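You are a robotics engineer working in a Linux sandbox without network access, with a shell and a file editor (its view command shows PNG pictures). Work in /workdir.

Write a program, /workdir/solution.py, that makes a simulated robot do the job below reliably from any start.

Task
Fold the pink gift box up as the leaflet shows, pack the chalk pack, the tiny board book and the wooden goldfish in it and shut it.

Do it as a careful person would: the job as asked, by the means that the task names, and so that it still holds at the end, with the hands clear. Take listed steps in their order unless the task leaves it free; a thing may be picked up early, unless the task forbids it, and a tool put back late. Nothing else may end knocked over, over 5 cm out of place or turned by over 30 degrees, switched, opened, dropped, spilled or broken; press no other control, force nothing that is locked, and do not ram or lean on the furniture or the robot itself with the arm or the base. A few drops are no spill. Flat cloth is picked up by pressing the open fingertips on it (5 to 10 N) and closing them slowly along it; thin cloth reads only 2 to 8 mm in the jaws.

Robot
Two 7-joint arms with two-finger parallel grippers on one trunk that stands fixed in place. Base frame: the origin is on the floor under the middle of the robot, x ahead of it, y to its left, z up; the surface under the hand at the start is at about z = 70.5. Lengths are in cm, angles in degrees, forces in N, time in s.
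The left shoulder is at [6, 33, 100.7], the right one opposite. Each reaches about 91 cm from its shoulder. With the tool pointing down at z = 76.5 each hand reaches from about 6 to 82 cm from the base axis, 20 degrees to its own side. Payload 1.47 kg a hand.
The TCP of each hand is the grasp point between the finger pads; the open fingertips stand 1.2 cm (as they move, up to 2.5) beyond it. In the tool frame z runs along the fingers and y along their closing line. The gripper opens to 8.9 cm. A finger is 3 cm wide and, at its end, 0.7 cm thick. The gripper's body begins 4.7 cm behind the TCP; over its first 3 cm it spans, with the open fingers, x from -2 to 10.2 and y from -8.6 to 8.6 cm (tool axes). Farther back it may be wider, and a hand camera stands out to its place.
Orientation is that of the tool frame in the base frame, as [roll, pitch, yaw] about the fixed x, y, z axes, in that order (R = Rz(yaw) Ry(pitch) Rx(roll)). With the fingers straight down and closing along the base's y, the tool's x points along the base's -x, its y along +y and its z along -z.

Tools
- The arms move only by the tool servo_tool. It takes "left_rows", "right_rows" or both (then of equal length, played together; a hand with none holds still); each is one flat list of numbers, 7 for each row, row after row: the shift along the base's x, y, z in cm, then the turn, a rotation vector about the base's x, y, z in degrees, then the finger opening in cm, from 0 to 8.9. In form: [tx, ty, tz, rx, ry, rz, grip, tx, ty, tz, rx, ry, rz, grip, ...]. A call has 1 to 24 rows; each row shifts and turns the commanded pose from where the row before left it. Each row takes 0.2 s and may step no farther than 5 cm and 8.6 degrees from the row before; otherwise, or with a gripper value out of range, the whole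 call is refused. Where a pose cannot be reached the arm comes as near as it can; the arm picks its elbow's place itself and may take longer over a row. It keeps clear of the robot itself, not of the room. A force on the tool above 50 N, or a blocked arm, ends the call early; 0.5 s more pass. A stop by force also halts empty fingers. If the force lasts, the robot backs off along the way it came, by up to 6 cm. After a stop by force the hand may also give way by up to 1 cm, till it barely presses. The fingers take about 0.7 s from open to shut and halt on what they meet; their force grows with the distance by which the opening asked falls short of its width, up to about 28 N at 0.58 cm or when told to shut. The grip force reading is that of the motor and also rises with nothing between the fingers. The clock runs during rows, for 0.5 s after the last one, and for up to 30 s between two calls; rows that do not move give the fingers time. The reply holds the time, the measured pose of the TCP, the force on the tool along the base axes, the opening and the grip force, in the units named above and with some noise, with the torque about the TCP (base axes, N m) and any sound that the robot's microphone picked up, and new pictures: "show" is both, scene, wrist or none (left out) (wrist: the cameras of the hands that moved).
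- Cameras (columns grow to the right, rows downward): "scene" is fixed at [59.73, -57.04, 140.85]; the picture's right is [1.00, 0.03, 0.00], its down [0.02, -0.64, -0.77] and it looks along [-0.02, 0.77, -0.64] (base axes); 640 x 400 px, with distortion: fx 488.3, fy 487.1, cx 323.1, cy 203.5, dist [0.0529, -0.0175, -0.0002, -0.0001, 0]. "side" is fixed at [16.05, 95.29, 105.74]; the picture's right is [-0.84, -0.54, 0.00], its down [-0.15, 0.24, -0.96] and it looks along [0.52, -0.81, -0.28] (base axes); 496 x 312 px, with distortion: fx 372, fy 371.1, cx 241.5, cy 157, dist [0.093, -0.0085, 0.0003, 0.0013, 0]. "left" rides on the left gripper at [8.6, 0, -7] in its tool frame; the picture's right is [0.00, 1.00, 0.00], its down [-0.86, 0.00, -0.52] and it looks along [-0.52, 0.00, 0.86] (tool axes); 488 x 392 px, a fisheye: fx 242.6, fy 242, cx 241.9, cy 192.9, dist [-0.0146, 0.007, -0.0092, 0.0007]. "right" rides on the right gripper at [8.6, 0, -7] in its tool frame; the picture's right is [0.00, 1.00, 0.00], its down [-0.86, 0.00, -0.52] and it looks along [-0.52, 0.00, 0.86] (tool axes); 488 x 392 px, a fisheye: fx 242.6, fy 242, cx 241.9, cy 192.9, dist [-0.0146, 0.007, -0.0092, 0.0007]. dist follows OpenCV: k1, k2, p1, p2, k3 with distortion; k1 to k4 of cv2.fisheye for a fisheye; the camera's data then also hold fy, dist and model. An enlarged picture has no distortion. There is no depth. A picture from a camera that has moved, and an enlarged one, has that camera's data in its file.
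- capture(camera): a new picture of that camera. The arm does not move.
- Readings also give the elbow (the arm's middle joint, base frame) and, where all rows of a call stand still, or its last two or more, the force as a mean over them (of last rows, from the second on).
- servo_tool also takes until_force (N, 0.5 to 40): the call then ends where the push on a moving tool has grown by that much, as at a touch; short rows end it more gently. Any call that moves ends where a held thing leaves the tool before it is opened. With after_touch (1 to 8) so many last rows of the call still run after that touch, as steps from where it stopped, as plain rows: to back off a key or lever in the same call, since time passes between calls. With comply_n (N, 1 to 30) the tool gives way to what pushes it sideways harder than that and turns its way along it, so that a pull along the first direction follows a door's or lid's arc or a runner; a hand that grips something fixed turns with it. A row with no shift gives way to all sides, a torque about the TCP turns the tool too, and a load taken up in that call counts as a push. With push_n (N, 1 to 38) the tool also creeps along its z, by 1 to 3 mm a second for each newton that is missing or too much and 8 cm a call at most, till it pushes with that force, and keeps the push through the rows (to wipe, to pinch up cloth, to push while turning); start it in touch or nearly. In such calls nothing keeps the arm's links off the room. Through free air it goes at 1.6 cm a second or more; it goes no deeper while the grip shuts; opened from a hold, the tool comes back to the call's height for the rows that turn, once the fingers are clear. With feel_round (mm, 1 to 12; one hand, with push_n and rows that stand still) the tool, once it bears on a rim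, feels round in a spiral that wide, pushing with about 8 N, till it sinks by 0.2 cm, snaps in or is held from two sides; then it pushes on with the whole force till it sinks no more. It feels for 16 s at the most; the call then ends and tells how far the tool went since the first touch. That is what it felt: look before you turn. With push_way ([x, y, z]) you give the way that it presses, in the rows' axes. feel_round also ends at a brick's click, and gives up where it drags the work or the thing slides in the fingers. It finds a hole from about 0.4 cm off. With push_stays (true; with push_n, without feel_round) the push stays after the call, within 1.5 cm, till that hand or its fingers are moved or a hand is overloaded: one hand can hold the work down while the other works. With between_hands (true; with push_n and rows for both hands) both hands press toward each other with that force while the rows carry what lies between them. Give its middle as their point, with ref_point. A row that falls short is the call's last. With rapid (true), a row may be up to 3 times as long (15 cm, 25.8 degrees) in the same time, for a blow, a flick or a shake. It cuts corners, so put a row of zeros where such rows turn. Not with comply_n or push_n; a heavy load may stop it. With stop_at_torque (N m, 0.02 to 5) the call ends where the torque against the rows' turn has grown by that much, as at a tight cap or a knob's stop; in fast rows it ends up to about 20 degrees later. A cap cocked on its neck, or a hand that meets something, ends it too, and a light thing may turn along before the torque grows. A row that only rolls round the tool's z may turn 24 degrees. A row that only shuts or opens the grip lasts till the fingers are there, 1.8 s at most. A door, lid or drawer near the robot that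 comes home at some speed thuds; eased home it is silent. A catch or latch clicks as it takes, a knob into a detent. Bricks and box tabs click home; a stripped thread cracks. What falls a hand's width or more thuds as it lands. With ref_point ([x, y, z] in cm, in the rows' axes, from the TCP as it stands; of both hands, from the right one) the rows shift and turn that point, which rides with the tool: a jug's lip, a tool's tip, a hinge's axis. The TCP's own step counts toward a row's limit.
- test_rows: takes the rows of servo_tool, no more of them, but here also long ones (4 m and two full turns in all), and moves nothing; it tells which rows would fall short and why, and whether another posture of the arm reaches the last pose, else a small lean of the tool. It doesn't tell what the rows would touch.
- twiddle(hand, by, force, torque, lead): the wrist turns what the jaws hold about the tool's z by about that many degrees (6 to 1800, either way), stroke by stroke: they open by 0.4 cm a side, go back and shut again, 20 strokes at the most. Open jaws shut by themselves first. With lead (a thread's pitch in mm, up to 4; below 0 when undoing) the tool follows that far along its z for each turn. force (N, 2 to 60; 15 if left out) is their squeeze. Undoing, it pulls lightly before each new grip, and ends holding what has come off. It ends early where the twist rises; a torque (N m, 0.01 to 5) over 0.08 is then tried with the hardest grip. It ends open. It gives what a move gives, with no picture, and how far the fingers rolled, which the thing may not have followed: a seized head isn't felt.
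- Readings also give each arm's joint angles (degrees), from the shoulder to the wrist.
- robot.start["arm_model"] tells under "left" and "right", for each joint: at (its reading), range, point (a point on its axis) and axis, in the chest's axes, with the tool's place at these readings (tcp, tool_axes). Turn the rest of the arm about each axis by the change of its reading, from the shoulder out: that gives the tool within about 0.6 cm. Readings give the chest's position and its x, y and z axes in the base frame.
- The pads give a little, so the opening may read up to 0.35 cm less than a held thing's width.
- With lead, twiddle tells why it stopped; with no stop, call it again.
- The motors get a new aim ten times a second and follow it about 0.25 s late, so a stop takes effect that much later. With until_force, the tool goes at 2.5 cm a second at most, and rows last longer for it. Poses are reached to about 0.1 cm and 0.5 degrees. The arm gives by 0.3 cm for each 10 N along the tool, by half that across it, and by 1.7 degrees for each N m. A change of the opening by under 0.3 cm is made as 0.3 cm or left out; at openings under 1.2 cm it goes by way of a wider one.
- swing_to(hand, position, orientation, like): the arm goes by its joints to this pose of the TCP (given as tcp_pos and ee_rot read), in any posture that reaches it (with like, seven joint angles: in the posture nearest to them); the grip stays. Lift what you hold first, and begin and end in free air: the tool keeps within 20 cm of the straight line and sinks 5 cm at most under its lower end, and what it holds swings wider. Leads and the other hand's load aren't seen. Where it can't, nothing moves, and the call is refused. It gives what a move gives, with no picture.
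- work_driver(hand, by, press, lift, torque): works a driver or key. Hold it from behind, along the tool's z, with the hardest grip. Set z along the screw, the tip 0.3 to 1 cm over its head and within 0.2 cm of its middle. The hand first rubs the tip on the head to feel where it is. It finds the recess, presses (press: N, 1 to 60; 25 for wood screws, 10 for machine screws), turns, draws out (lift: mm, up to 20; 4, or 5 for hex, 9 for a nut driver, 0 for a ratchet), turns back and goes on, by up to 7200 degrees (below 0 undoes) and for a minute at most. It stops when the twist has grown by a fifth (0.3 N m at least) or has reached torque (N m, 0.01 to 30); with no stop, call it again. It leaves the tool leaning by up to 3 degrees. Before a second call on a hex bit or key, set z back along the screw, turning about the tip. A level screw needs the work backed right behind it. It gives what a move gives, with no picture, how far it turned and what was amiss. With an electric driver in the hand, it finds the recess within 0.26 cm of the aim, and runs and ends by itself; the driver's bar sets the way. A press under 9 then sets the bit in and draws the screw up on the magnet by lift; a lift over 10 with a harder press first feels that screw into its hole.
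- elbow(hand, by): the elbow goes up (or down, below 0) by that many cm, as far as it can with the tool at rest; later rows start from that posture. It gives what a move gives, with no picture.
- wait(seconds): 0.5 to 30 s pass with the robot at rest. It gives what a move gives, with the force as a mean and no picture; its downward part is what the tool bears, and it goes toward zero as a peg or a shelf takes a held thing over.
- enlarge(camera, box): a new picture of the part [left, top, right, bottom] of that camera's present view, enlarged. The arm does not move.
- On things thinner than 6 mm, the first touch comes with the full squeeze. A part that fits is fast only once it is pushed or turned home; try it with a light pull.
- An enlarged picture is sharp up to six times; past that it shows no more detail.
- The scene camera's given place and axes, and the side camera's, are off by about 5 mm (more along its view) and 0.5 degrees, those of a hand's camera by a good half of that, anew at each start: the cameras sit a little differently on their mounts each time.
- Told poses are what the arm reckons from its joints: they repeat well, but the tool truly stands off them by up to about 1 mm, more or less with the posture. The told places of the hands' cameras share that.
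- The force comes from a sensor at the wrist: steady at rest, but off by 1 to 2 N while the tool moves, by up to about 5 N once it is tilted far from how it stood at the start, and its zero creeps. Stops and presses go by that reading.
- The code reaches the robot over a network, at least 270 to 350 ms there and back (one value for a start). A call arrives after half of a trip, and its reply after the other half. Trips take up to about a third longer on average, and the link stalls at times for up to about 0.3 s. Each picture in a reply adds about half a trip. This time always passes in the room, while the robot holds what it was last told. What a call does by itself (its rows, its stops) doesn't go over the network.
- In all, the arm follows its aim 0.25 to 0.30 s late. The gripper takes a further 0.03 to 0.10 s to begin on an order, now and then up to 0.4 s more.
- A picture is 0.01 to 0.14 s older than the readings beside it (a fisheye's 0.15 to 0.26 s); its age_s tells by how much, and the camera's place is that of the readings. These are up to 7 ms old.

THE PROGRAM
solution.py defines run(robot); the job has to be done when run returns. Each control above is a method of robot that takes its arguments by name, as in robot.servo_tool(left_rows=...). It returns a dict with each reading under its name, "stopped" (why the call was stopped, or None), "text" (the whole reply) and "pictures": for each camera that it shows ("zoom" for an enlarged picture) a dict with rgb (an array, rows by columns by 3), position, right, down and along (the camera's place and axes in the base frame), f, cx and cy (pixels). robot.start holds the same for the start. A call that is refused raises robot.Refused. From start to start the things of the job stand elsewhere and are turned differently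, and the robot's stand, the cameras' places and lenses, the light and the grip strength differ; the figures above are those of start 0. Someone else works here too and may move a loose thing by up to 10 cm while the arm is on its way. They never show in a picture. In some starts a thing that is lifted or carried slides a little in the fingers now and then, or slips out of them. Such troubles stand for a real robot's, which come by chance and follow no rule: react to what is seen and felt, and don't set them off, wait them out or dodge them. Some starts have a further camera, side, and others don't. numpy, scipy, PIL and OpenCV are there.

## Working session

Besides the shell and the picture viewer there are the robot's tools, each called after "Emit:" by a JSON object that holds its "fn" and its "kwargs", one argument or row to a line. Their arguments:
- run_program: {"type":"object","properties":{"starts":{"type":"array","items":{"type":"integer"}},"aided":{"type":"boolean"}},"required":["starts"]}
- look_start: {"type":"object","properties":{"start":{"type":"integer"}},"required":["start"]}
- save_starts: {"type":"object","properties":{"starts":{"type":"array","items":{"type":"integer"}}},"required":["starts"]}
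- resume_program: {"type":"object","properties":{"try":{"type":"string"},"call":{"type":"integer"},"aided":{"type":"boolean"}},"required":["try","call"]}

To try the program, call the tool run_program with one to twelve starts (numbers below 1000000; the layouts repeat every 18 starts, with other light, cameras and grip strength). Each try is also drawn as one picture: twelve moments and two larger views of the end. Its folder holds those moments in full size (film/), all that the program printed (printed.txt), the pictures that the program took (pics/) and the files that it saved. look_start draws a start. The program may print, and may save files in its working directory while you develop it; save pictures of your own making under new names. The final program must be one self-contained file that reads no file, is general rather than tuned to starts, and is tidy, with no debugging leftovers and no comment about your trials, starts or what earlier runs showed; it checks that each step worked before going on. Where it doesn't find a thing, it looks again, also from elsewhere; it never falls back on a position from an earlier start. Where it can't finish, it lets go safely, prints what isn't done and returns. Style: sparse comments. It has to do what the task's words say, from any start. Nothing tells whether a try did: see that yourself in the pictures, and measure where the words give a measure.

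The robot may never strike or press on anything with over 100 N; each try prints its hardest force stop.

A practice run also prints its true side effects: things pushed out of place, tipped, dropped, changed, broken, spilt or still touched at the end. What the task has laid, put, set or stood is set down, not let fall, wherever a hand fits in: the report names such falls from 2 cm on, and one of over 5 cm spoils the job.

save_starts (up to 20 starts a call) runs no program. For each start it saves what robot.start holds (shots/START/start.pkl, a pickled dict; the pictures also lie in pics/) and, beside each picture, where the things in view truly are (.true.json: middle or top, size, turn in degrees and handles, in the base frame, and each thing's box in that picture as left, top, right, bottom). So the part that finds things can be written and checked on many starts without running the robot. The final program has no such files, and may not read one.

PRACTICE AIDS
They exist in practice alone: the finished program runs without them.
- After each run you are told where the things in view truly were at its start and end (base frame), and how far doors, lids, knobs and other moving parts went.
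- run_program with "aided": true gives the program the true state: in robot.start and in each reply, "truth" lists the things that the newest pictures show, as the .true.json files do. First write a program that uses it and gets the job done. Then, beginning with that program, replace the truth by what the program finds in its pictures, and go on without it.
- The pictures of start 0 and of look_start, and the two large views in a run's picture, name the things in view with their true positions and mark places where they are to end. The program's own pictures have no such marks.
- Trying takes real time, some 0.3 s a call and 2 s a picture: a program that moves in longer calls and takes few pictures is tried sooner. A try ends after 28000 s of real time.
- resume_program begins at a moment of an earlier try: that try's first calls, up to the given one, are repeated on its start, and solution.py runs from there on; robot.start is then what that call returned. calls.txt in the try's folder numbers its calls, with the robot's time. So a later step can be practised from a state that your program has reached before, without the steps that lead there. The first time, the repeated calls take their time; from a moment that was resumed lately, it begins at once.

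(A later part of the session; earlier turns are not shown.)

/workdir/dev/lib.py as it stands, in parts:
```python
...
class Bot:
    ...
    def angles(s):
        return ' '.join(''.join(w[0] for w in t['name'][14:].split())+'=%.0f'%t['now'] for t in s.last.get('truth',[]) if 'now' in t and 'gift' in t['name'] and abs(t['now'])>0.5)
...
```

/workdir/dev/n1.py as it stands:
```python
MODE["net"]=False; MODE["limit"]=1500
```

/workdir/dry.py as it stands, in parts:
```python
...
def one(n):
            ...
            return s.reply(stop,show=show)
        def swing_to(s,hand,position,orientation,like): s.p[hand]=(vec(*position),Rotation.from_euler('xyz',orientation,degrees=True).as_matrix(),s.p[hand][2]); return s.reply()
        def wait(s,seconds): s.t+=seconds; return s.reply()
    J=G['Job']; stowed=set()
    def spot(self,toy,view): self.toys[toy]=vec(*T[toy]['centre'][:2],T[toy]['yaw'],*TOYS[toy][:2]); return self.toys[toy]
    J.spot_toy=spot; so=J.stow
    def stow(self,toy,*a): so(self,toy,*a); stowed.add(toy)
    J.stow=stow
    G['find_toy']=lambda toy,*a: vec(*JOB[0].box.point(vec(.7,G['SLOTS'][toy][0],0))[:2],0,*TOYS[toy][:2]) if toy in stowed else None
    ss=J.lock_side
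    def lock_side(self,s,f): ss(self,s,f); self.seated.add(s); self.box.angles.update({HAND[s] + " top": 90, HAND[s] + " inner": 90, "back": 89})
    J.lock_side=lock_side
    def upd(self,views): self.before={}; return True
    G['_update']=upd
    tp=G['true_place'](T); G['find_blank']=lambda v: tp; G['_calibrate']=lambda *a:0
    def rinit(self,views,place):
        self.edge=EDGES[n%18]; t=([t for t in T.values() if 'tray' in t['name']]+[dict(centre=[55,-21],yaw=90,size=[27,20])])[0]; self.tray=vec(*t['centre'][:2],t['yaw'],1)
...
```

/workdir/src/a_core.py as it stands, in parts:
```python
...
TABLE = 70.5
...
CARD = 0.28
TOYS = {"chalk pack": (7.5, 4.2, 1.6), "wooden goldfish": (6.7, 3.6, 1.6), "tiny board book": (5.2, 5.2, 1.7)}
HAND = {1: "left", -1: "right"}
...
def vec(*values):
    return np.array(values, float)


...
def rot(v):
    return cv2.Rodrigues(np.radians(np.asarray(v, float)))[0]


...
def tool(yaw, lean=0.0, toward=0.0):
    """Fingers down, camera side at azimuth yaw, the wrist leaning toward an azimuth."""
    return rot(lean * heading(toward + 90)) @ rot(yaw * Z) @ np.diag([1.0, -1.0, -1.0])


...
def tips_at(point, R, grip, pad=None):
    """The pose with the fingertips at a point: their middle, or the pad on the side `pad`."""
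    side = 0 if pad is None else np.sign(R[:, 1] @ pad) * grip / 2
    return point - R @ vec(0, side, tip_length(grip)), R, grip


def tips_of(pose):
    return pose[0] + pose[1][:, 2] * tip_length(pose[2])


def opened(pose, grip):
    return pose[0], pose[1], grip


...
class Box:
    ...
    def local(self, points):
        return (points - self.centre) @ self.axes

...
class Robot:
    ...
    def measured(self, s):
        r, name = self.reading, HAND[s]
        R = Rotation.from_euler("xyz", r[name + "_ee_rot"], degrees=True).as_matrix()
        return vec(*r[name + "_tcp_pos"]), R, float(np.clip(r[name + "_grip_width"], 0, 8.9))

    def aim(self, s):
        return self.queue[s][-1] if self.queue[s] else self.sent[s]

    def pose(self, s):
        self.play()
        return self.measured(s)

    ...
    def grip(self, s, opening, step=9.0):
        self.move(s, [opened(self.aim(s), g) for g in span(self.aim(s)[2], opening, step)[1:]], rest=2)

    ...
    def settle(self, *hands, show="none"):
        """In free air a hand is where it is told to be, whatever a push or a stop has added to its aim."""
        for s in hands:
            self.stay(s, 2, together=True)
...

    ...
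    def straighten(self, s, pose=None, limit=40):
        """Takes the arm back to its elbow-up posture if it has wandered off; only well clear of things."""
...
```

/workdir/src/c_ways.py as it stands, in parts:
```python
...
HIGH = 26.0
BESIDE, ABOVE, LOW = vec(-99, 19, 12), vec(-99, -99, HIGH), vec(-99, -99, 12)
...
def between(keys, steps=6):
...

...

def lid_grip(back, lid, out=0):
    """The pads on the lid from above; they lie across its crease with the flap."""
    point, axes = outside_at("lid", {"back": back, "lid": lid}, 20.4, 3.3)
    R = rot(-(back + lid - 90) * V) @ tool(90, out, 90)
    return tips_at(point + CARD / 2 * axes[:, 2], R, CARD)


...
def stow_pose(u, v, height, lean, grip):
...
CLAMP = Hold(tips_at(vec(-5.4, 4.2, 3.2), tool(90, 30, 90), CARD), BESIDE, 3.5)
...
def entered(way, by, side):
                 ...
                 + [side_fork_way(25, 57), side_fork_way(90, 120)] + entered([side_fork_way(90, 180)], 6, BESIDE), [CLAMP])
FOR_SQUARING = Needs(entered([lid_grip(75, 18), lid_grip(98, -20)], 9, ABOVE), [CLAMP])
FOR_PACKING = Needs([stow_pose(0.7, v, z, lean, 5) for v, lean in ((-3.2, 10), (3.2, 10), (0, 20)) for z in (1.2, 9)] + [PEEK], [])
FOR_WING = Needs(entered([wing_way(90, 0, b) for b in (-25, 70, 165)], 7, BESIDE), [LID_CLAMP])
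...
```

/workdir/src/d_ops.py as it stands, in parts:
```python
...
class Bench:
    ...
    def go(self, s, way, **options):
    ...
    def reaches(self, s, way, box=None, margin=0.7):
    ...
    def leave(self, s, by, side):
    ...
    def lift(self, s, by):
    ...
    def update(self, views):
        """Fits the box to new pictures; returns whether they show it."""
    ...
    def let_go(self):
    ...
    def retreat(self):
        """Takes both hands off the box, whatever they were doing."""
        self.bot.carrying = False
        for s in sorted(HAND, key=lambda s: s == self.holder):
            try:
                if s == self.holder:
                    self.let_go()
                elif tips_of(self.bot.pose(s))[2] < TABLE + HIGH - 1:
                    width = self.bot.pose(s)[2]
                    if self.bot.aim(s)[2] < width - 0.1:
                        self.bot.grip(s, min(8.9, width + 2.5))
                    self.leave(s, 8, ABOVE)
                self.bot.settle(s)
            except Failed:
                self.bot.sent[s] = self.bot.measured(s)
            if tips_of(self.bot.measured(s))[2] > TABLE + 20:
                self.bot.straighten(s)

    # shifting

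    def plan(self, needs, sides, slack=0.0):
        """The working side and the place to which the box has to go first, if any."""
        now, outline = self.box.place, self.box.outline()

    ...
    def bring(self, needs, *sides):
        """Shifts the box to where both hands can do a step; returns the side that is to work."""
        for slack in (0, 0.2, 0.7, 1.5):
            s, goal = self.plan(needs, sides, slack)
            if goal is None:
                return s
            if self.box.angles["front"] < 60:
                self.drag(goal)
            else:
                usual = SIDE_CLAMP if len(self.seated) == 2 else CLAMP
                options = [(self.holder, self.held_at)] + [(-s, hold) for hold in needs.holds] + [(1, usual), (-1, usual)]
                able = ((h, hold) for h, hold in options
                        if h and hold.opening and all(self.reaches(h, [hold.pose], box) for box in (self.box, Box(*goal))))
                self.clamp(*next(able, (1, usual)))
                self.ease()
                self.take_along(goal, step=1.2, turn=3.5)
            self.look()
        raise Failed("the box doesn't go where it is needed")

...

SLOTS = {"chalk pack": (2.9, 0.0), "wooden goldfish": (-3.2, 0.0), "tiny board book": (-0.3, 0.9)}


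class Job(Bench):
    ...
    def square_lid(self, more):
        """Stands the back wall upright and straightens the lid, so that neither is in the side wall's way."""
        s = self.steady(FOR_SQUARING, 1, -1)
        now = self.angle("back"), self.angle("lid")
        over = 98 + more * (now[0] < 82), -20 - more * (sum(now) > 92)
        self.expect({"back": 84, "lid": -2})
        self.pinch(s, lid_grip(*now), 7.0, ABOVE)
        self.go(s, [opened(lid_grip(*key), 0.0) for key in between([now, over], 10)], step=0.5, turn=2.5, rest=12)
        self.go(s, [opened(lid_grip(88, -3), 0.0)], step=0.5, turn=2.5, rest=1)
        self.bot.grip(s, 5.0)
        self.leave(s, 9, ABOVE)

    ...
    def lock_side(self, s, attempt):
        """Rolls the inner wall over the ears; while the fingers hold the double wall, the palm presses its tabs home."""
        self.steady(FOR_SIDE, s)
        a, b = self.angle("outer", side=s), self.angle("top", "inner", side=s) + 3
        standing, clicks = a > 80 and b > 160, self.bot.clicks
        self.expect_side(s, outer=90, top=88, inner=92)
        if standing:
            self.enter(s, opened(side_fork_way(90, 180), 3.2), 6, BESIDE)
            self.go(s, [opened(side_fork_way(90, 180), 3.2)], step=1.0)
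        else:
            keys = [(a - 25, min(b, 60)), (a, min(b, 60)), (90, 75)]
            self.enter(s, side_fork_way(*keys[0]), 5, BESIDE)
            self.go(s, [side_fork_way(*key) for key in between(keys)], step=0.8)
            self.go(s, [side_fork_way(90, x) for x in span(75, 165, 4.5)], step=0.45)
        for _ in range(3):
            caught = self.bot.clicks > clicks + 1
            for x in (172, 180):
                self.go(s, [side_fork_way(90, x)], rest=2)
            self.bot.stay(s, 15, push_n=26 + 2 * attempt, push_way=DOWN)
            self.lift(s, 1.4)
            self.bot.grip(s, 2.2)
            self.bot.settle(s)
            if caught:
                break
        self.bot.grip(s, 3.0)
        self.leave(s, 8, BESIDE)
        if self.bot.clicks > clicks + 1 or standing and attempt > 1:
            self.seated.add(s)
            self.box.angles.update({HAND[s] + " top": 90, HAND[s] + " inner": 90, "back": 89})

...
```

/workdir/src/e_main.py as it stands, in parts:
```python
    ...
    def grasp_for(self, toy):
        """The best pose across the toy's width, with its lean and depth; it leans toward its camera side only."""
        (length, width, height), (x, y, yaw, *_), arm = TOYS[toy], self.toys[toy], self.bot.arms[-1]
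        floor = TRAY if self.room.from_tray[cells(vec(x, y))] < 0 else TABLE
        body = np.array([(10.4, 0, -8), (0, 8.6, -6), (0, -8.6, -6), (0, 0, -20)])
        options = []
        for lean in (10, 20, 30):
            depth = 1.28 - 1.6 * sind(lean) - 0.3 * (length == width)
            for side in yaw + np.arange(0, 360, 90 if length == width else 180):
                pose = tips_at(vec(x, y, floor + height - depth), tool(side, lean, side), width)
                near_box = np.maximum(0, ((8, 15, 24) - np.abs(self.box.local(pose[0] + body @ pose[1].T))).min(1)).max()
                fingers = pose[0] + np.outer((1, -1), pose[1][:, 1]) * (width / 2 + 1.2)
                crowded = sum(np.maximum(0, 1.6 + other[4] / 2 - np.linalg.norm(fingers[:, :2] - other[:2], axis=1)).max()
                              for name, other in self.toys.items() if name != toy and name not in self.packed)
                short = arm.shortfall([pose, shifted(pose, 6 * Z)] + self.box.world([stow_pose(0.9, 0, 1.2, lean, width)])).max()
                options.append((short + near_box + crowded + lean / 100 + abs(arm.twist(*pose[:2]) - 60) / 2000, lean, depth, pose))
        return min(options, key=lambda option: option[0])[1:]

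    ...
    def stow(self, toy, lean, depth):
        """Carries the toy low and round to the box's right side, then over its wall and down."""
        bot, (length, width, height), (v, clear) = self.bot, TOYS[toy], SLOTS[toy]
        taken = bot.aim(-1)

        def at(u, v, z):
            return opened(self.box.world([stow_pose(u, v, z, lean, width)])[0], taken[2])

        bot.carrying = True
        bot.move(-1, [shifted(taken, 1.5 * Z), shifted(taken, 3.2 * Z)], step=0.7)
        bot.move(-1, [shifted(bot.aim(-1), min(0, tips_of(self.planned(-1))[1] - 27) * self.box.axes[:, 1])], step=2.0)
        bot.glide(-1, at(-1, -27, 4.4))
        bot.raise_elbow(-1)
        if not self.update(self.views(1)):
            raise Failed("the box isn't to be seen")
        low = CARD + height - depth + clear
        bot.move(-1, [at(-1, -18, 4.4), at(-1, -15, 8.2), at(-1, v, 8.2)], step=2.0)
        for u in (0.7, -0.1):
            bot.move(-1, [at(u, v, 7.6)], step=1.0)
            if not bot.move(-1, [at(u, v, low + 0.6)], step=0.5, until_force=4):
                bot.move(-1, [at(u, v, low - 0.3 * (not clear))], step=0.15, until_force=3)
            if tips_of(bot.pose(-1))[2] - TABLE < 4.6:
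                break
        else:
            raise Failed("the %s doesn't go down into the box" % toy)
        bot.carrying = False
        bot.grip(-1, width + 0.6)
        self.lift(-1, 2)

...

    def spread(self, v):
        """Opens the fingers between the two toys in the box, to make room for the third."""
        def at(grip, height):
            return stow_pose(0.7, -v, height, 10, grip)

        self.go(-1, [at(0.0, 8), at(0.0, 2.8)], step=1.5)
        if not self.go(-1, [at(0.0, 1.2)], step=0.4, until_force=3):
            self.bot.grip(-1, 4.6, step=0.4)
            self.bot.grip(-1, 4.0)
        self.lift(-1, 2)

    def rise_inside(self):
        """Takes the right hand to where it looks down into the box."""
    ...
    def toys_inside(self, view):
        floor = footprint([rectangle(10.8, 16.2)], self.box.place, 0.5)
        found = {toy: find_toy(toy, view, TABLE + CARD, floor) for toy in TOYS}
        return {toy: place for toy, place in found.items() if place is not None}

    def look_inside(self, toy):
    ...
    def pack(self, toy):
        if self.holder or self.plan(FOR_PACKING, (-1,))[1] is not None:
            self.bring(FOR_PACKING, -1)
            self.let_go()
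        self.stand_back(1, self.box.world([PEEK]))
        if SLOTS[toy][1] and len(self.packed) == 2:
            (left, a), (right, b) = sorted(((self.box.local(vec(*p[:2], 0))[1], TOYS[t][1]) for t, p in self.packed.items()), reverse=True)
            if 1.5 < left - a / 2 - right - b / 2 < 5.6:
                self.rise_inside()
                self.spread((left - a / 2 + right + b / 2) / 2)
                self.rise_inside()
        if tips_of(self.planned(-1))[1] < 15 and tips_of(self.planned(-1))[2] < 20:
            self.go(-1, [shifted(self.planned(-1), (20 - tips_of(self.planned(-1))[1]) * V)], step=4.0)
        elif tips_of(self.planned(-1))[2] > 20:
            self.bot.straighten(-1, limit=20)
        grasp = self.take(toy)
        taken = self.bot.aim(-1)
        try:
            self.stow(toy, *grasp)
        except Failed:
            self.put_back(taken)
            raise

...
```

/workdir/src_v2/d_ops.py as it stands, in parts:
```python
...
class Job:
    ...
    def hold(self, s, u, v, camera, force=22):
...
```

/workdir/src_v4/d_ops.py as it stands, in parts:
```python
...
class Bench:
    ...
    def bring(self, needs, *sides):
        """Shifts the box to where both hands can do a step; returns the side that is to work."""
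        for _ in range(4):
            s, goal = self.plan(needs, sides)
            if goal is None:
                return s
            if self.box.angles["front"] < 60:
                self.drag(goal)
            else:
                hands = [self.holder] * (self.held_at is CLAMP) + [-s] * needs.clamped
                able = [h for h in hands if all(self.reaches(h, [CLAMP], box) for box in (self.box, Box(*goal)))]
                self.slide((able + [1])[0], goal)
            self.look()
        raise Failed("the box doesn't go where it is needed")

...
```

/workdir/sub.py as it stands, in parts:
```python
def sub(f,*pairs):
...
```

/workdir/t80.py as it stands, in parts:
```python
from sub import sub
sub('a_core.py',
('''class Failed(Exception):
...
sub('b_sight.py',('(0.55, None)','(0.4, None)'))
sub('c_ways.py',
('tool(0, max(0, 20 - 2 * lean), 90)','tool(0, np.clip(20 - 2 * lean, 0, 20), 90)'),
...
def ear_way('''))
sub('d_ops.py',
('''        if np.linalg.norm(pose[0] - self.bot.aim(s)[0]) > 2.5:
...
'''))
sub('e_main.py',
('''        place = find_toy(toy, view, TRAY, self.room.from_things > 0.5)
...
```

```bash
cd /workdir; cat > t82.py <<'E'
from sub import sub
sub('a_core.py',
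('''"wooden goldfish": (6.7, 3.6, 1.6), "tiny board book": (5.2, 5.2, 1.7)}''','''"tiny board book": (5.2, 5.2, 1.7), "wooden goldfish": (6.7, 3.6, 1.6)}'''))
sub('c_ways.py',
('''def lid_grip(back, lid, out=0):''','''def lid_grip(back, lid, out=0, slant=12):'''),
('''    R = rot(-(back + lid - 90) * V) @ tool(90, out, 90)
    return tips_at(point + CARD / 2''','''    R = rot(min(slant, 90 - back - lid) * V) @ tool(90, out, 90)
    return tips_at(point + CARD / 2'''),
('''entered([lid_grip(75, 18), lid_grip(98, -20)], 9, ABOVE)''','''entered([lid_grip(70, -4), lid_grip(85, 22), lid_grip(98, -20)], 7, ABOVE)'''),
('''for v, lean in ((-3.2, 10), (3.2, 10), (0, 20))''','''for v, lean in ((-2.9, 10), (2.9, 10), (0, 20))'''))
sub('d_ops.py',
('''                        if h and hold.opening and all(self.reaches(h, [hold.pose], box) for box in (self.box, Box(*goal))))''',
 '''                        if h and hold.opening and all(self.reaches(h, entered([hold.pose], 8, hold.side), box) for box in (self.box, Box(*goal))))'''),
('''        for s in sorted(HAND, key=lambda s: s == self.holder):
            try:
                if s == self.holder:
                    self.let_go()
                elif tips_of(self.bot.pose(s))[2] < TABLE + HIGH - 1:
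                    width = self.bot.pose(s)[2]
                    if self.bot.aim(s)[2] < width - 0.1:
                        self.bot.grip(s, min(8.9, width + 2.5))
                    self.leave(s, 8, ABOVE)
                self.bot.settle(s)
            except Failed:
                self.bot.sent[s] = self.bot.measured(s)
            if tips_of(self.bot.measured(s))[2] > TABLE + 20:
                self.bot.straighten(s)
''','''        for s in sorted(HAND, key=lambda s: s == self.holder):
            for back in (8, 0):
                try:
                    self.back_off(s, back)
                    break
                except Failed:
                    self.bot.sent[s] = self.bot.measured(s)
            if tips_of(self.bot.measured(s))[2] > TABLE + 20:
                self.bot.straighten(s)

    def back_off(self, s, by):
        if s == self.holder:
            self.let_go()
        elif tips_of(self.bot.pose(s))[2] < TABLE + HIGH - 1:
            width = self.bot.pose(s)[2]
            if self.bot.aim(s)[2] < width - 0.1:
                self.bot.grip(s, min(8.9, width + 2.5))
            self.leave(s, by, ABOVE)
        self.bot.settle(s)
'''),
('''SLOTS = {"chalk pack": (2.9, 0.0), "wooden goldfish": (-3.2, 0.0), "tiny board book": (-0.3, 0.9)}
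''','''# Where across the box each toy is let down, and where the first two are pushed: just clear of the lid's wings.
SLOTS = {"chalk pack": 2.9, "tiny board book": -2.4, "wooden goldfish": 0.5}
ASIDE = {"chalk pack": 4.9, "tiny board book": -4.4}
'''),
('''[opened(lid_grip(*key), 0.0) for key in between([now, over], 10)]''','''[opened(lid_grip(*key, slant=12 + more), 0.0) for key in between([now, over], 10)]'''),
('''        for _ in range(3):
            caught =''','''        for _ in range(4):
            caught ='''),
('''            self.box.angles.update({HAND[s] + " top": 90, HAND[s] + " inner": 90, "back": 89})
''','''            self.box.angles.update({HAND[s] + " top": 90, HAND[s] + " inner": 90, "back": 89})
            self.before = {}
'''))
sub('e_main.py',
('''- 0.3 * (length == width)
''','''- 0.3 * (toy not in ASIDE)
'''),
('''        bot, (length, width, height), (v, clear) = self.bot, TOYS[toy], SLOTS[toy]
        taken = bot.aim(-1)
''','''        bot, (_, width, height), v = self.bot, TOYS[toy], SLOTS[toy]
        taken, clear = bot.aim(-1), 1.1 * (toy not in ASIDE)
'''),
('''    def spread(self, v):
        """Opens the fingers between the two toys in the box, to make room for the third."""
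        def at(grip, height):
            return stow_pose(0.7, -v, height, 10, grip)

        self.go(-1, [at(0.0, 8), at(0.0, 2.8)], step=1.5)
        if not self.go(-1, [at(0.0, 1.2)], step=0.4, until_force=3):
            self.bot.grip(-1, 4.6, step=0.4)
            self.bot.grip(-1, 4.0)
        self.lift(-1, 2)
''','''    def push_aside(self, toy):
        """Near a wall there is no room for the fingers, so a toy is pushed there."""
        now, goal, side = self.packed[toy], ASIDE[toy], np.sign(ASIDE[toy])

        def at(v, gap, height):
            return stow_pose(0.7, side * (TOYS[toy][1] / 2 + 0.85 + gap) - v, height, 10, 0.0)

        if not 0.5 < side * (goal - now) < 4.5:
            return
        self.rise_inside()
        self.go(-1, [at(now, 0.45, 8), at(now, 0.45, 2.8)], step=1.5)
        if not self.go(-1, [at(now, 0.45, 1.2)], step=0.4, until_force=3):
            self.go(-1, [at(goal, 0, 1.2)], step=0.25, rest=2)
            self.go(-1, [at(goal, 0.4, 1.2)])
        self.lift(-1, 2)
        self.rise_inside()
'''),
('''        return {toy: place for toy, place in found.items() if place is not None}
''','''        return {toy: self.box.local(vec(*place[:2], TABLE))[1] for toy, place in found.items() if place is not None}
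'''),
('''        if SLOTS[toy][1] and len(self.packed) == 2:
            (left, a), (right, b) = sorted(((self.box.local(vec(*p[:2], 0))[1], TOYS[t][1]) for t, p in self.packed.items()), reverse=True)
            if 1.5 < left - a / 2 - right - b / 2 < 5.6:
                self.rise_inside()
                self.spread((left - a / 2 + right + b / 2) / 2)
                self.rise_inside()
''','''        for other in ASIDE:
            if other in self.packed:
                self.push_aside(other)
'''))
sub('/workdir/dry.py',("G['SLOTS'][toy][0]","G['SLOTS'][toy]"))
E
python3 t82.py; for n in 5 16 1 4; do python3 dry.py $n -c > /tmp/d$n.txt 2>&1 & done; wait; cat /tmp/d{5,16,1,4}.txt | cut -c1-500
```

```text
== 5 [63. 33.  9.] edge 50
plan FOR_FRONT 1 [54.5 32.  -6. ] lack [0.] [0.] 1.1s
  plan FOR_BACK 1 [51.5 28.  12. ] lack [0.] [0.] 6.5s
  plan FOR_SQUARING 1 [55.5 32.  24. ] lack [1.4] [0.] 3.9s
  plan FOR_EARS -1 [ 57.5  32.  -18. ] lack [0.8] [0.] 1.3s
  plan FOR_EARS 1 [55.5 32.  24. ] lack [1.4] [0.] 3.2s
  plan FOR_SIDE 1 [57.5 34.   6. ] lack [0.] [0.] 0.4s
  plan FOR_PACKING -1 [57.5 20.  24. ] lack [0.] [0.] 1.7s
  plan FOR_WING -1 [57.5 22.  -6. ] lack [0.] [0.] 0.5s
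  plan FOR_WING 1 [56.5 20.  12. ] lack [0.] [0.] 1.9s
  plan FOR_SHUTTING 1 [ 57.5  30.  -36. ] lack [1.7] [0.] 3.9s
END n 317 t 1110
fold_ears r room 0.3
== 16 [46. 30. 10.] edge 35
plan FOR_FRONT -1 [41.5 20.  12. ] lack [0.] [0.] 0.6s
  plan FOR_EARS -1 [48.5 20.   6. ] lack [0.] [0.] 0.6s
  plan FOR_SIDE 1 [ 49.5  20.  -12. ] lack [0.] [0.] 0.8s
  plan FOR_SIDE -1 [ 47.5  20.  -12. ] lack [0.] [0.] 0.5s
  plan FOR_WING 1 [47.5 20.   0. ] lack [0.] [0.] 0.5s
  plan FOR_SHUTTING 1 [43.5 20.   0. ] lack [0.] [0.] 0.5s
END n 297 t 1030
fold_ears/enter/glide/glide r room -0.5; fold_ears/enter r room -0.5; shut/tuck/back_up/enter/glide/glide r room -0.2; shut/tuck/back_up/enter r room -0.2
== 1 [55. 16. 45.] edge 40.5
plan FOR_FRONT -1 [48. 16.  6.] lack [0.] [0.] 0.5s
  plan FOR_BACK 1 [48. 22.  6.] lack [0.] [0.] 0.7s
  plan FOR_SIDE 1 [53. 24.  6.] lack [0.] [0.] 0.5s
  plan FOR_SIDE -1 [53. 26.  6.] lack [0.] [0.] 0.5s
  plan FOR_PACKING -1 [50. 22.  6.] lack [0.] [0.] 0.3s
  plan FOR_SHUTTING 1 [ 49.  22. -12.] lack [0.] [0.] 0.7s
END n 301 t 1048

== 4 [55. 25. 15.] edge 35
plan FOR_FRONT -1 [40.5 22.  18. ] lack [0.] [0.] 0.5s
  plan FOR_BACK 1 [40.5 24.  18. ] lack [0.] [0.] 0.7s
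  plan FOR_SQUARING 1 [42.5 24.  12. ] lack [0.] [0.] 0.4s
  plan FOR_EARS -1 [48.5 24.   0. ] lack [0.] [0.] 0.5s
  plan FOR_SIDE 1 [ 49.5  24.  -12. ] lack [0.] [0.] 0.7s
  plan FOR_SIDE -1 [ 49.5  24.  -18. ] lack [0.] [0.] 0.5s
  plan FOR_PACKING -1 [48.5 22.   0. ] lack [0.] [0.] 0.4s
  plan FOR_SHUTTING 1 [43.5 20.   0. ] lack [0.] [0.] 0.5s
END n 308 t 1065
fold_ears/enter/glide/glide r room -0.1; fold_ears/enter r room -0.5; fold_wing/enter/glide/glide r room 0.2; shut/tuck/back_up/enter r room -0.5
```

```bash
cd /workdir; cat > t83.py <<'E'
from sub import sub
sub('d_ops.py',('''            self.before = {}

    def fold_wing''','''            self.before = {HAND[s] + " outer": a}

    def fold_wing'''))
sub('c_ways.py',('''lid_grip(98, -20)], 7, ABOVE), [CLAMP])''','''lid_grip(98, -20)], 7, ABOVE), [CLAMP], on_table=[(-5.4, -4.2), (-2, 4.2)])'''))
E
python3 t83.py; python3 dry.py 5 | cut -c1-200; ./build.sh dev/n1.py
```

```text
== 5 [63. 33.  9.] edge 50
plan FOR_FRONT 1 [54.5 32.  -6. ] lack [0.] [0.] 1.0s
  plan FOR_BACK 1 [51.5 28.  12. ] lack [0.] [0.] 6.4s
  plan FOR_SQUARING 1 [54.5 32.  18. ] lack [0.] [0.] 2.3s
  plan FOR_EARS -1 [ 57.5  32.  -18. ] lack [0.8] [0.] 1.4s
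  plan FOR_EARS 1 [55.5 32.  24. ] lack [1.4] [0.] 3.0s
  plan FOR_SIDE 1 [57.5 34.   6. ] lack [0.] [0.] 0.5s
  plan FOR_PACKING -1 [57.5 20.  24. ] lack [0.] [0.] 1.7s
  plan FOR_WING -1 [57.5 22.  -6. ] lack [0.] [0.] 0.5s
  plan FOR_WING 1 [56.5 20.  12. ] lack [0.] [0.] 2.0s
  plan FOR_SHUTTING 1 [ 57.5  30.  -36. ] lack [1.7] [0.] 4.0s
END n 318 t 1111
```

Emit:
{"fn": "run_program", "kwargs": {
  "starts": [131,111,112,114],
  "aided": true
}}

```text
start 131: the program ran to its end; ended at 1497 s after 507 calls; force stops 0; side effects: gift chalks was dropped, not set down; chalk pack was let fall 8 cm into its place; picture: runs/073_start131/film.png
truly, at the start (base frame, cm): pink gift box middle [63.4, 33.1, 70.6], turned -81.0 degrees; chalk pack middle [66.7, -10.1, 71.9], turned 81.0 degrees; pink gift box inside top [63.8, 33.2, 70.8], turned -81.0 degrees; tiny board book middle [72.0, 0.3, 71.9], turned 98.0 degrees; wooden goldfish middle [75.5, -11.1, 71.9], turned 94.0 degrees; pink gift box right front ear middle [57.0, 21.1, 70.6], turned to -0.0 degrees (shut 90.0, open 0.0); pink gift box front wall middle [55.3, 31.9, 70.6], turned to 0.0 degrees (shut 90.0, open 0.0); wooden play tray middle [71.7, -4.2, 71.2], turned 86.0 degrees; pink gift box left front ear middle [53.7, 42.6, 70.6], turned to -0.0 degrees (shut 90.0, open 0.0); pink gift box right outer wall middle [65.2, 21.5, 70.6], turned to -0.0 degrees (shut 90.0, open 0.0); pink gift box right wall top middle [65.6, 18.3, 70.6], turned to 0.0 degrees (shut 90.0, open 0.0); pink gift box right inner wall middle [66.1, 15.1, 70.6], turned to 0.0 degrees (shut 90.0, open 0.0)
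truly, at the end (base frame, cm): pink gift box middle [56.5, 30.7, 70.6], turned -128.0 degrees; chalk pack middle [54.9, 30.5, 71.6], turned 145.0 degrees; pink gift box inside top [56.8, 30.4, 70.8], turned -128.0 degrees; tiny board book middle [55.9, 28.7, 73.2], turned -33.0 degrees; wooden goldfish middle [60.1, 35.3, 71.6], turned -44.0 degrees; pink gift box left wall top middle [61.7, 37.4, 76.5], turned to 87.3 degrees (shut 90.0, open 0.0); pink gift box right wall top middle [51.3, 23.9, 76.4], turned to 90.9 degrees (shut 90.0, open 0.0); pink gift box lid middle [56.7, 30.5, 77.0], turned to 84.2 degrees (shut 90.0, open 0.0); pink gift box left lid wing middle [61.1, 36.8, 74.9], turned to 89.1 degrees (shut 90.0, open 0.0); pink gift box right lid wing middle [51.7, 24.6, 74.9], turned to 88.7 degrees (shut 90.0, open 0.0); pink gift box tuck flap middle [52.5, 33.7, 75.0], turned to 94.4 degrees (shut 90.0, open 0.0); pink gift box left front ear middle [59.2, 39.3, 73.4], turned to 89.5 degrees (shut 90.0, open 0.0); pink gift box left inner wall middle [61.4, 37.1, 73.6], turned to 91.9 degrees (shut 90.0, open 0.0); pink gift box left outer wall middle [61.9, 37.7, 73.6], turned to 89.5 degrees (shut 90.0, open 0.0); pink gift box right outer wall middle [51.1, 23.7, 73.6], turned to 89.5 degrees (shut 90.0, open 0.0); pink gift box right inner wall middle [51.5, 24.2, 73.6], turned to 88.4 degrees (shut 90.0, open 0.0)
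truly, parts that move: pink gift box right front ear turns from 90 (shut) to 0 (open) degrees: -0 at the start, -6.1 to 90 on the way, 89.5 at the end; pink gift box front wall turns from 90 (shut) to 0 (open) degrees: 0 at the start, 0 to 137.7 on the way, 89.4 at the end; pink gift box left front ear turns from 90 (shut) to 0 (open) degrees: -0 at the start, -6.1 to 92.1 on the way, 89.5 at the end; pink gift box right outer wall turns from 90 (shut) to 0 (open) degrees: -0 at the start, -0 to 90.4 on the way, 89.5 at the end; pink gift box right wall top turns from 90 (shut) to 0 (open) degrees: 0 at the start, 0 to 99.5 on the way, 90.9 at the end; pink gift box right inner wall turns from 90 (shut) to 0 (open) degrees: 0 at the start, 0 to 98.8 on the way, 88.4 at the end; pink gift box left outer wall turns from 90 (shut) to 0 (open) degrees: -0 at the start, -0 to 90.3 on the way, 89.5 at the end; pink gift box left wall top turns from 90 (shut) to 0 (open) degrees: 0 at the start, 0 to 89.9 on the way, 87.3 at the end

start 111: the program ran to its end; ended at 1142 s after 391 calls; force stops 0; side effects: none; picture: runs/073_start111/film.png
truly, at the start (base frame, cm): pink gift box middle [62.2, 22.4, 70.6], turned -95.0 degrees; chalk pack middle [65.1, -7.2, 71.9], turned -94.0 degrees; pink gift box inside top [62.6, 22.4, 70.8], turned -95.0 degrees; tiny board book middle [60.7, -18.0, 71.9], turned -77.0 degrees; wooden goldfish middle [56.2, -7.0, 71.9], turned -81.0 degrees; wooden play tray middle [60.6, -13.5, 71.2], turned -89.0 degrees; pink gift box front wall middle [54.0, 23.1, 70.6], turned to 0.0 degrees (shut 90.0, open 0.0); pink gift box left front ear middle [55.1, 33.9, 70.6], turned to -0.0 degrees (shut 90.0,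 open 0.0); glockenspiel mallet middle [76.2, -37.0, 71.3], turned -90.0 degrees; pink gift box right inner wall middle [60.6, 4.3, 70.6], turned to 0.0 degrees (shut 90.0, open 0.0); green hexagon block middle [85.8, -19.9, 72.4], turned -39.0 degrees; pink gift box right front ear middle [53.1, 12.3, 70.6], turned to -0.0 degrees (shut 90.0, open 0.0); pink gift box left outer wall middle [63.3, 34.1, 70.6], turned to -0.0 degrees (shut 90.0, open 0.0); middle birch drawer middle [63.1, -17.8, 59.1], slid to 0.0 (shut 0.0, open 30.4); pink gift box left wall top middle [63.6, 37.3, 70.6], turned to 0.0 degrees (shut 90.0, open 0.0); pink gift box right wall top middle [60.9, 7.5, 70.6], turned to 0.0 degrees (shut 90.0, open 0.0)
truly, at the end (base frame, cm): pink gift box middle [54.8, 26.6, 70.6], turned -120.0 degrees; chalk pack middle [57.3, 30.0, 71.6], turned -28.0 degrees; pink gift box inside top [55.1, 26.4, 70.8], turned -120.0 degrees; tiny board book middle [53.4, 21.9, 71.6], turned -28.0 degrees; wooden goldfish middle [55.5, 26.3, 71.6], turned -24.0 degrees; pink gift box left wall top middle [59.0, 34.0, 76.5], turned to 89.1 degrees (shut 90.0, open 0.0); pink gift box lid middle [54.8, 26.6, 76.2], turned to 91.5 degrees (shut 90.0, open 0.0); pink gift box left lid wing middle [58.7, 33.2, 74.1], turned to 89.3 degrees (shut 90.0, open 0.0); pink gift box left front ear middle [56.4, 35.5, 73.4], turned to 89.5 degrees (shut 90.0, open 0.0); pink gift box left inner wall middle [58.8, 33.6, 73.6], turned to 90.2 degrees (shut 90.0, open 0.0); pink gift box left outer wall middle [59.2, 34.3, 73.6], turned to 89.5 degrees (shut 90.0, open 0.0); pink gift box right wall top middle [50.5, 19.2, 76.5], turned to 87.6 degrees (shut 90.0, open 0.0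); pink gift box left back ear middle [61.6, 32.5, 73.4], turned to 89.5 degrees (shut 90.0, open 0.0); pink gift box front wall middle [50.1, 29.3, 73.5], turned to 89.3 degrees (shut 90.0, open 0.0); pink gift box tuck flap middle [50.3, 29.1, 73.4], turned to 88.1 degrees (shut 90.0, open 0.0); pink gift box right back ear middle [53.1, 17.7, 73.4], turned to 89.5 degrees (shut 90.0, open 0.0)
truly, parts that move: pink gift box front wall turns from 90 (shut) to 0 (open) degrees: 0 at the start, 0 to 137.7 on the way, 89.3 at the end; pink gift box left front ear turns from 90 (shut) to 0 (open) degrees: -0 at the start, -6 to 89.9 on the way, 89.5 at the end; pink gift box right inner wall turns from 90 (shut) to 0 (open) degrees: 0 at the start, 0 to 108.5 on the way, 91.6 at the end; pink gift box right front ear turns from 90 (shut) to 0 (open) degrees: -0 at the start, -6 to 90 on the way, 89.5 at the end; pink gift box left outer wall turns from 90 (shut) to 0 (open) degrees: -0 at the start, -0 to 90.4 on the way, 89.5 at the end; middle birch drawer slides from 0 (shut) to 304 (open) mm: 0 at the start, 0 to 0 on the way, 0 at the end; pink gift box left wall top turns from 90 (shut) to 0 (open) degrees: 0 at the start, 0 to 90.3 on the way, 89.1 at the end; pink gift box right wall top turns from 90 (shut) to 0 (open) degrees: 0 at the start, 0 to 98.3 on the way, 87.6 at the end

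start 112: the program ran to its end; ended at 1189 s after 411 calls; force stops 0; side effects: none; picture: runs/073_start112/film.png
truly, at the start (base frame, cm): pink gift box middle [55.0, 25.2, 70.6], turned -75.0 degrees; chalk pack middle [48.5, -9.4, 71.9], turned -16.0 degrees; pink gift box inside top [55.4, 25.4, 70.8], turned -75.0 degrees; tiny board book middle [58.1, -16.0, 71.9], turned 1.0 degrees; wooden goldfish middle [46.4, -18.1, 71.9], turned -3.0 degrees; wooden play tray middle [53.7, -15.2, 71.2], turned -11.0 degrees; pink gift box front wall middle [47.0, 23.1, 70.6], turned to 0.0 degrees (shut 90.0, open 0.0); pink gift box left front ear middle [44.4, 33.7, 70.6], turned to -0.0 degrees (shut 90.0, open 0.0); pink gift box right front ear middle [49.9, 12.7, 70.6], turned to -0.0 degrees (shut 90.0, open 0.0); pink gift box left outer wall middle [52.0, 36.6, 70.6], turned to -0.0 degrees (shut 90.0, open 0.0); pink gift box left wall top middle [51.2, 39.7, 70.6], turned to 0.0 degrees (shut 90.0, open 0.0); pink gift box right outer wall middle [58.0, 13.9, 70.6], turned to -0.0 degrees (shut 90.0, open 0.0); pink gift box right inner wall middle [59.6, 7.7, 70.6], turned to 0.0 degrees (shut 90.0, open 0.0); pink gift box left inner wall middle [50.4, 42.8, 70.6], turned to 0.0 degrees (shut 90.0, open 0.0); pink gift box right wall top middle [58.8, 10.8, 70.6], turned to 0.0 degrees (shut 90.0, open 0.0); pink gift box back wall middle [63.1, 27.4, 70.6], turned to -0.0 degrees (shut 90.0, open 0.0)
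truly, at the end (base frame, cm): pink gift box middle [44.4, 26.1, 70.6], turned -103.0 degrees; chalk pack middle [46.8, 31.1, 71.6], turned -14.0 degrees; pink gift box inside top [44.8, 26.1, 70.8], turned -103.0 degrees; tiny board book middle [44.7, 21.1, 71.6], turned 81.0 degrees; wooden goldfish middle [45.6, 26.3, 71.6], turned 164.0 degrees; pink gift box left wall top middle [46.4, 34.4, 76.5], turned to 85.0 degrees (shut 90.0, open 0.0); pink gift box right wall top middle [42.5, 17.9, 76.4], turned to 90.6 degrees (shut 90.0, open 0.0); pink gift box lid middle [44.5, 26.1, 76.2], turned to 91.5 degrees (shut 90.0, open 0.0); pink gift box left lid wing middle [46.3, 33.6, 74.1], turned to 89.3 degrees (shut 90.0, open 0.0); pink gift box left front ear middle [43.4, 35.1, 73.4], turned to 89.5 degrees (shut 90.0, open 0.0); pink gift box left inner wall middle [46.3, 34.1, 73.7], turned to 94.3 degrees (shut 90.0, open 0.0); pink gift box left outer wall middle [46.5, 34.8, 73.6], turned to 89.5 degrees (shut 90.0, open 0.0); pink gift box left back ear middle [49.3, 33.7, 73.4], turned to 89.5 degrees (shut 90.0, open 0.0); pink gift box front wall middle [39.2, 27.4, 73.5], turned to 89.4 degrees (shut 90.0, open 0.0); pink gift box tuck flap middle [39.5, 27.3, 73.4], turned to 88.1 degrees (shut 90.0, open 0.0); pink gift box right lid wing middle [42.7, 18.6, 74.1], turned to 88.9 degrees (shut 90.0, open 0.0)
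truly, parts that move: pink gift box front wall turns from 90 (shut) to 0 (open) degrees: 0 at the start, 0 to 139.4 on the way, 89.4 at the end; pink gift box left front ear turns from 90 (shut) to 0 (open) degrees: -0 at the start, -9.6 to 90 on the way, 89.5 at the end; pink gift box right front ear turns from 90 (shut) to 0 (open) degrees: -0 at the start, -9.6 to 90 on the way, 89.5 at the end; pink gift box left outer wall turns from 90 (shut) to 0 (open) degrees: -0 at the start, -0 to 90.4 on the way, 89.5 at the end; pink gift box left wall top turns from 90 (shut) to 0 (open) degrees: 0 at the start, 0 to 87.5 on the way, 85 at the end; pink gift box right outer wall turns from 90 (shut) to 0 (open) degrees: -0 at the start, -0 to 90.4 on the way, 89.5 at the end; pink gift box right inner wall turns from 90 (shut) to 0 (open) degrees: 0 at the start, 0 to 101.9 on the way, 88.7 at the end; pink gift box left inner wall turns from 90 (shut) to 0 (open) degrees: 0 at the start, 0 to 112.2 on the way, 94.3 at the end

start 114: the program ran to its end; ended at 1129 s after 377 calls; force stops 0; side effects: none; picture: runs/073_start114/film.png
truly, at the start (base frame, cm): pink gift box middle [58.2, 26.5, 70.6], turned -112.0 degrees; chalk pack middle [55.6, -18.5, 71.9], turned 77.0 degrees; pink gift box inside top [58.6, 26.4, 70.8], turned -112.0 degrees; tiny board book middle [61.7, -8.6, 71.9], turned 94.0 degrees; wooden goldfish middle [64.4, -20.2, 71.9], turned 90.0 degrees; pink gift box right front ear middle [46.6, 19.6, 70.6], turned to -0.0 degrees (shut 90.0, open 0.0); wooden play tray middle [61.1, -13.0, 71.2], turned 82.0 degrees; pink gift box front wall middle [50.6, 29.7, 70.6], turned to 0.0 degrees (shut 90.0, open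 0.0); pink gift box right outer wall middle [53.8, 15.7, 70.6], turned to -0.0 degrees (shut 90.0, open 0.0); pink gift box right wall top middle [52.6, 12.7, 70.6], turned to 0.0 degrees (shut 90.0, open 0.0); pink gift box right inner wall middle [51.4, 9.7, 70.6], turned to 0.0 degrees (shut 90.0, open 0.0); pink gift box left front ear middle [54.8, 39.7, 70.6], turned to -0.0 degrees (shut 90.0, open 0.0); pink gift box right back ear middle [61.7, 13.4, 70.6], turned to 0.0 degrees (shut 90.0, open 0.0); pink gift box left outer wall middle [62.7, 37.4, 70.6], turned to -0.0 degrees (shut 90.0, open 0.0); pink gift box back wall middle [66.0, 23.4, 70.6], turned to -0.0 degrees (shut 90.0, open 0.0); pink gift box left wall top middle [63.9, 40.4, 70.6], turned to 0.0 degrees (shut 90.0, open 0.0)
truly, at the end (base frame, cm): pink gift box middle [54.9, 26.5, 70.6], turned -120.0 degrees; chalk pack middle [56.9, 29.7, 71.6], turned 152.0 degrees; pink gift box inside top [55.2, 26.3, 70.8], turned -120.0 degrees; tiny board book middle [53.0, 22.0, 71.6], turned -119.0 degrees; wooden goldfish middle [55.2, 26.0, 71.6], turned 152.0 degrees; pink gift box left wall top middle [59.1, 33.9, 76.5], turned to 89.3 degrees (shut 90.0, open 0.0); pink gift box lid middle [54.9, 26.5, 76.2], turned to 91.5 degrees (shut 90.0, open 0.0); pink gift box left lid wing middle [58.8, 33.1, 74.1], turned to 90.7 degrees (shut 90.0, open 0.0); pink gift box left front ear middle [56.5, 35.4, 73.4], turned to 89.5 degrees (shut 90.0, open 0.0); pink gift box left inner wall middle [58.9, 33.5, 73.6], turned to 90.0 degrees (shut 90.0, open 0.0); pink gift box right wall top middle [50.6, 19.1, 76.4], turned to 91.1 degrees (shut 90.0, open 0.0); pink gift box left outer wall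 middle [59.3, 34.1, 73.6], turned to 89.5 degrees (shut 90.0, open 0.0); pink gift box left back ear middle [61.7, 32.4, 73.4], turned to 89.5 degrees (shut 90.0, open 0.0); pink gift box front wall middle [50.2, 29.2, 73.5], turned to 89.3 degrees (shut 90.0, open 0.0); pink gift box tuck flap middle [50.4, 29.0, 73.4], turned to 88.1 degrees (shut 90.0, open 0.0); pink gift box right back ear middle [53.2, 17.6, 73.4], turned to 89.5 degrees (shut 90.0, open 0.0)
truly, parts that move: pink gift box right front ear turns from 90 (shut) to 0 (open) degrees: -0 at the start, -5.2 to 90 on the way, 89.5 at the end; pink gift box front wall turns from 90 (shut) to 0 (open) degrees: 0 at the start, 0 to 137.3 on the way, 89.3 at the end; pink gift box right outer wall turns from 90 (shut) to 0 (open) degrees: -0 at the start, -0 to 90.4 on the way, 89.5 at the end; pink gift box right wall top turns from 90 (shut) to 0 (open) degrees: 0 at the start, 0 to 99.2 on the way, 91.1 at the end; pink gift box right inner wall turns from 90 (shut) to 0 (open) degrees: 0 at the start, 0 to 99.3 on the way, 88.1 at the end; pink gift box left front ear turns from 90 (shut) to 0 (open) degrees: -0 at the start, -5.2 to 90 on the way, 89.5 at the end; pink gift box right back ear turns from 90 (shut) to 0 (open) degrees: 0 at the start, -10.6 to 149.9 on the way, 89.5 at the end; pink gift box left outer wall turns from 90 (shut) to 0 (open) degrees: -0 at the start, -0 to 90.4 on the way, 89.5 at the end
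```

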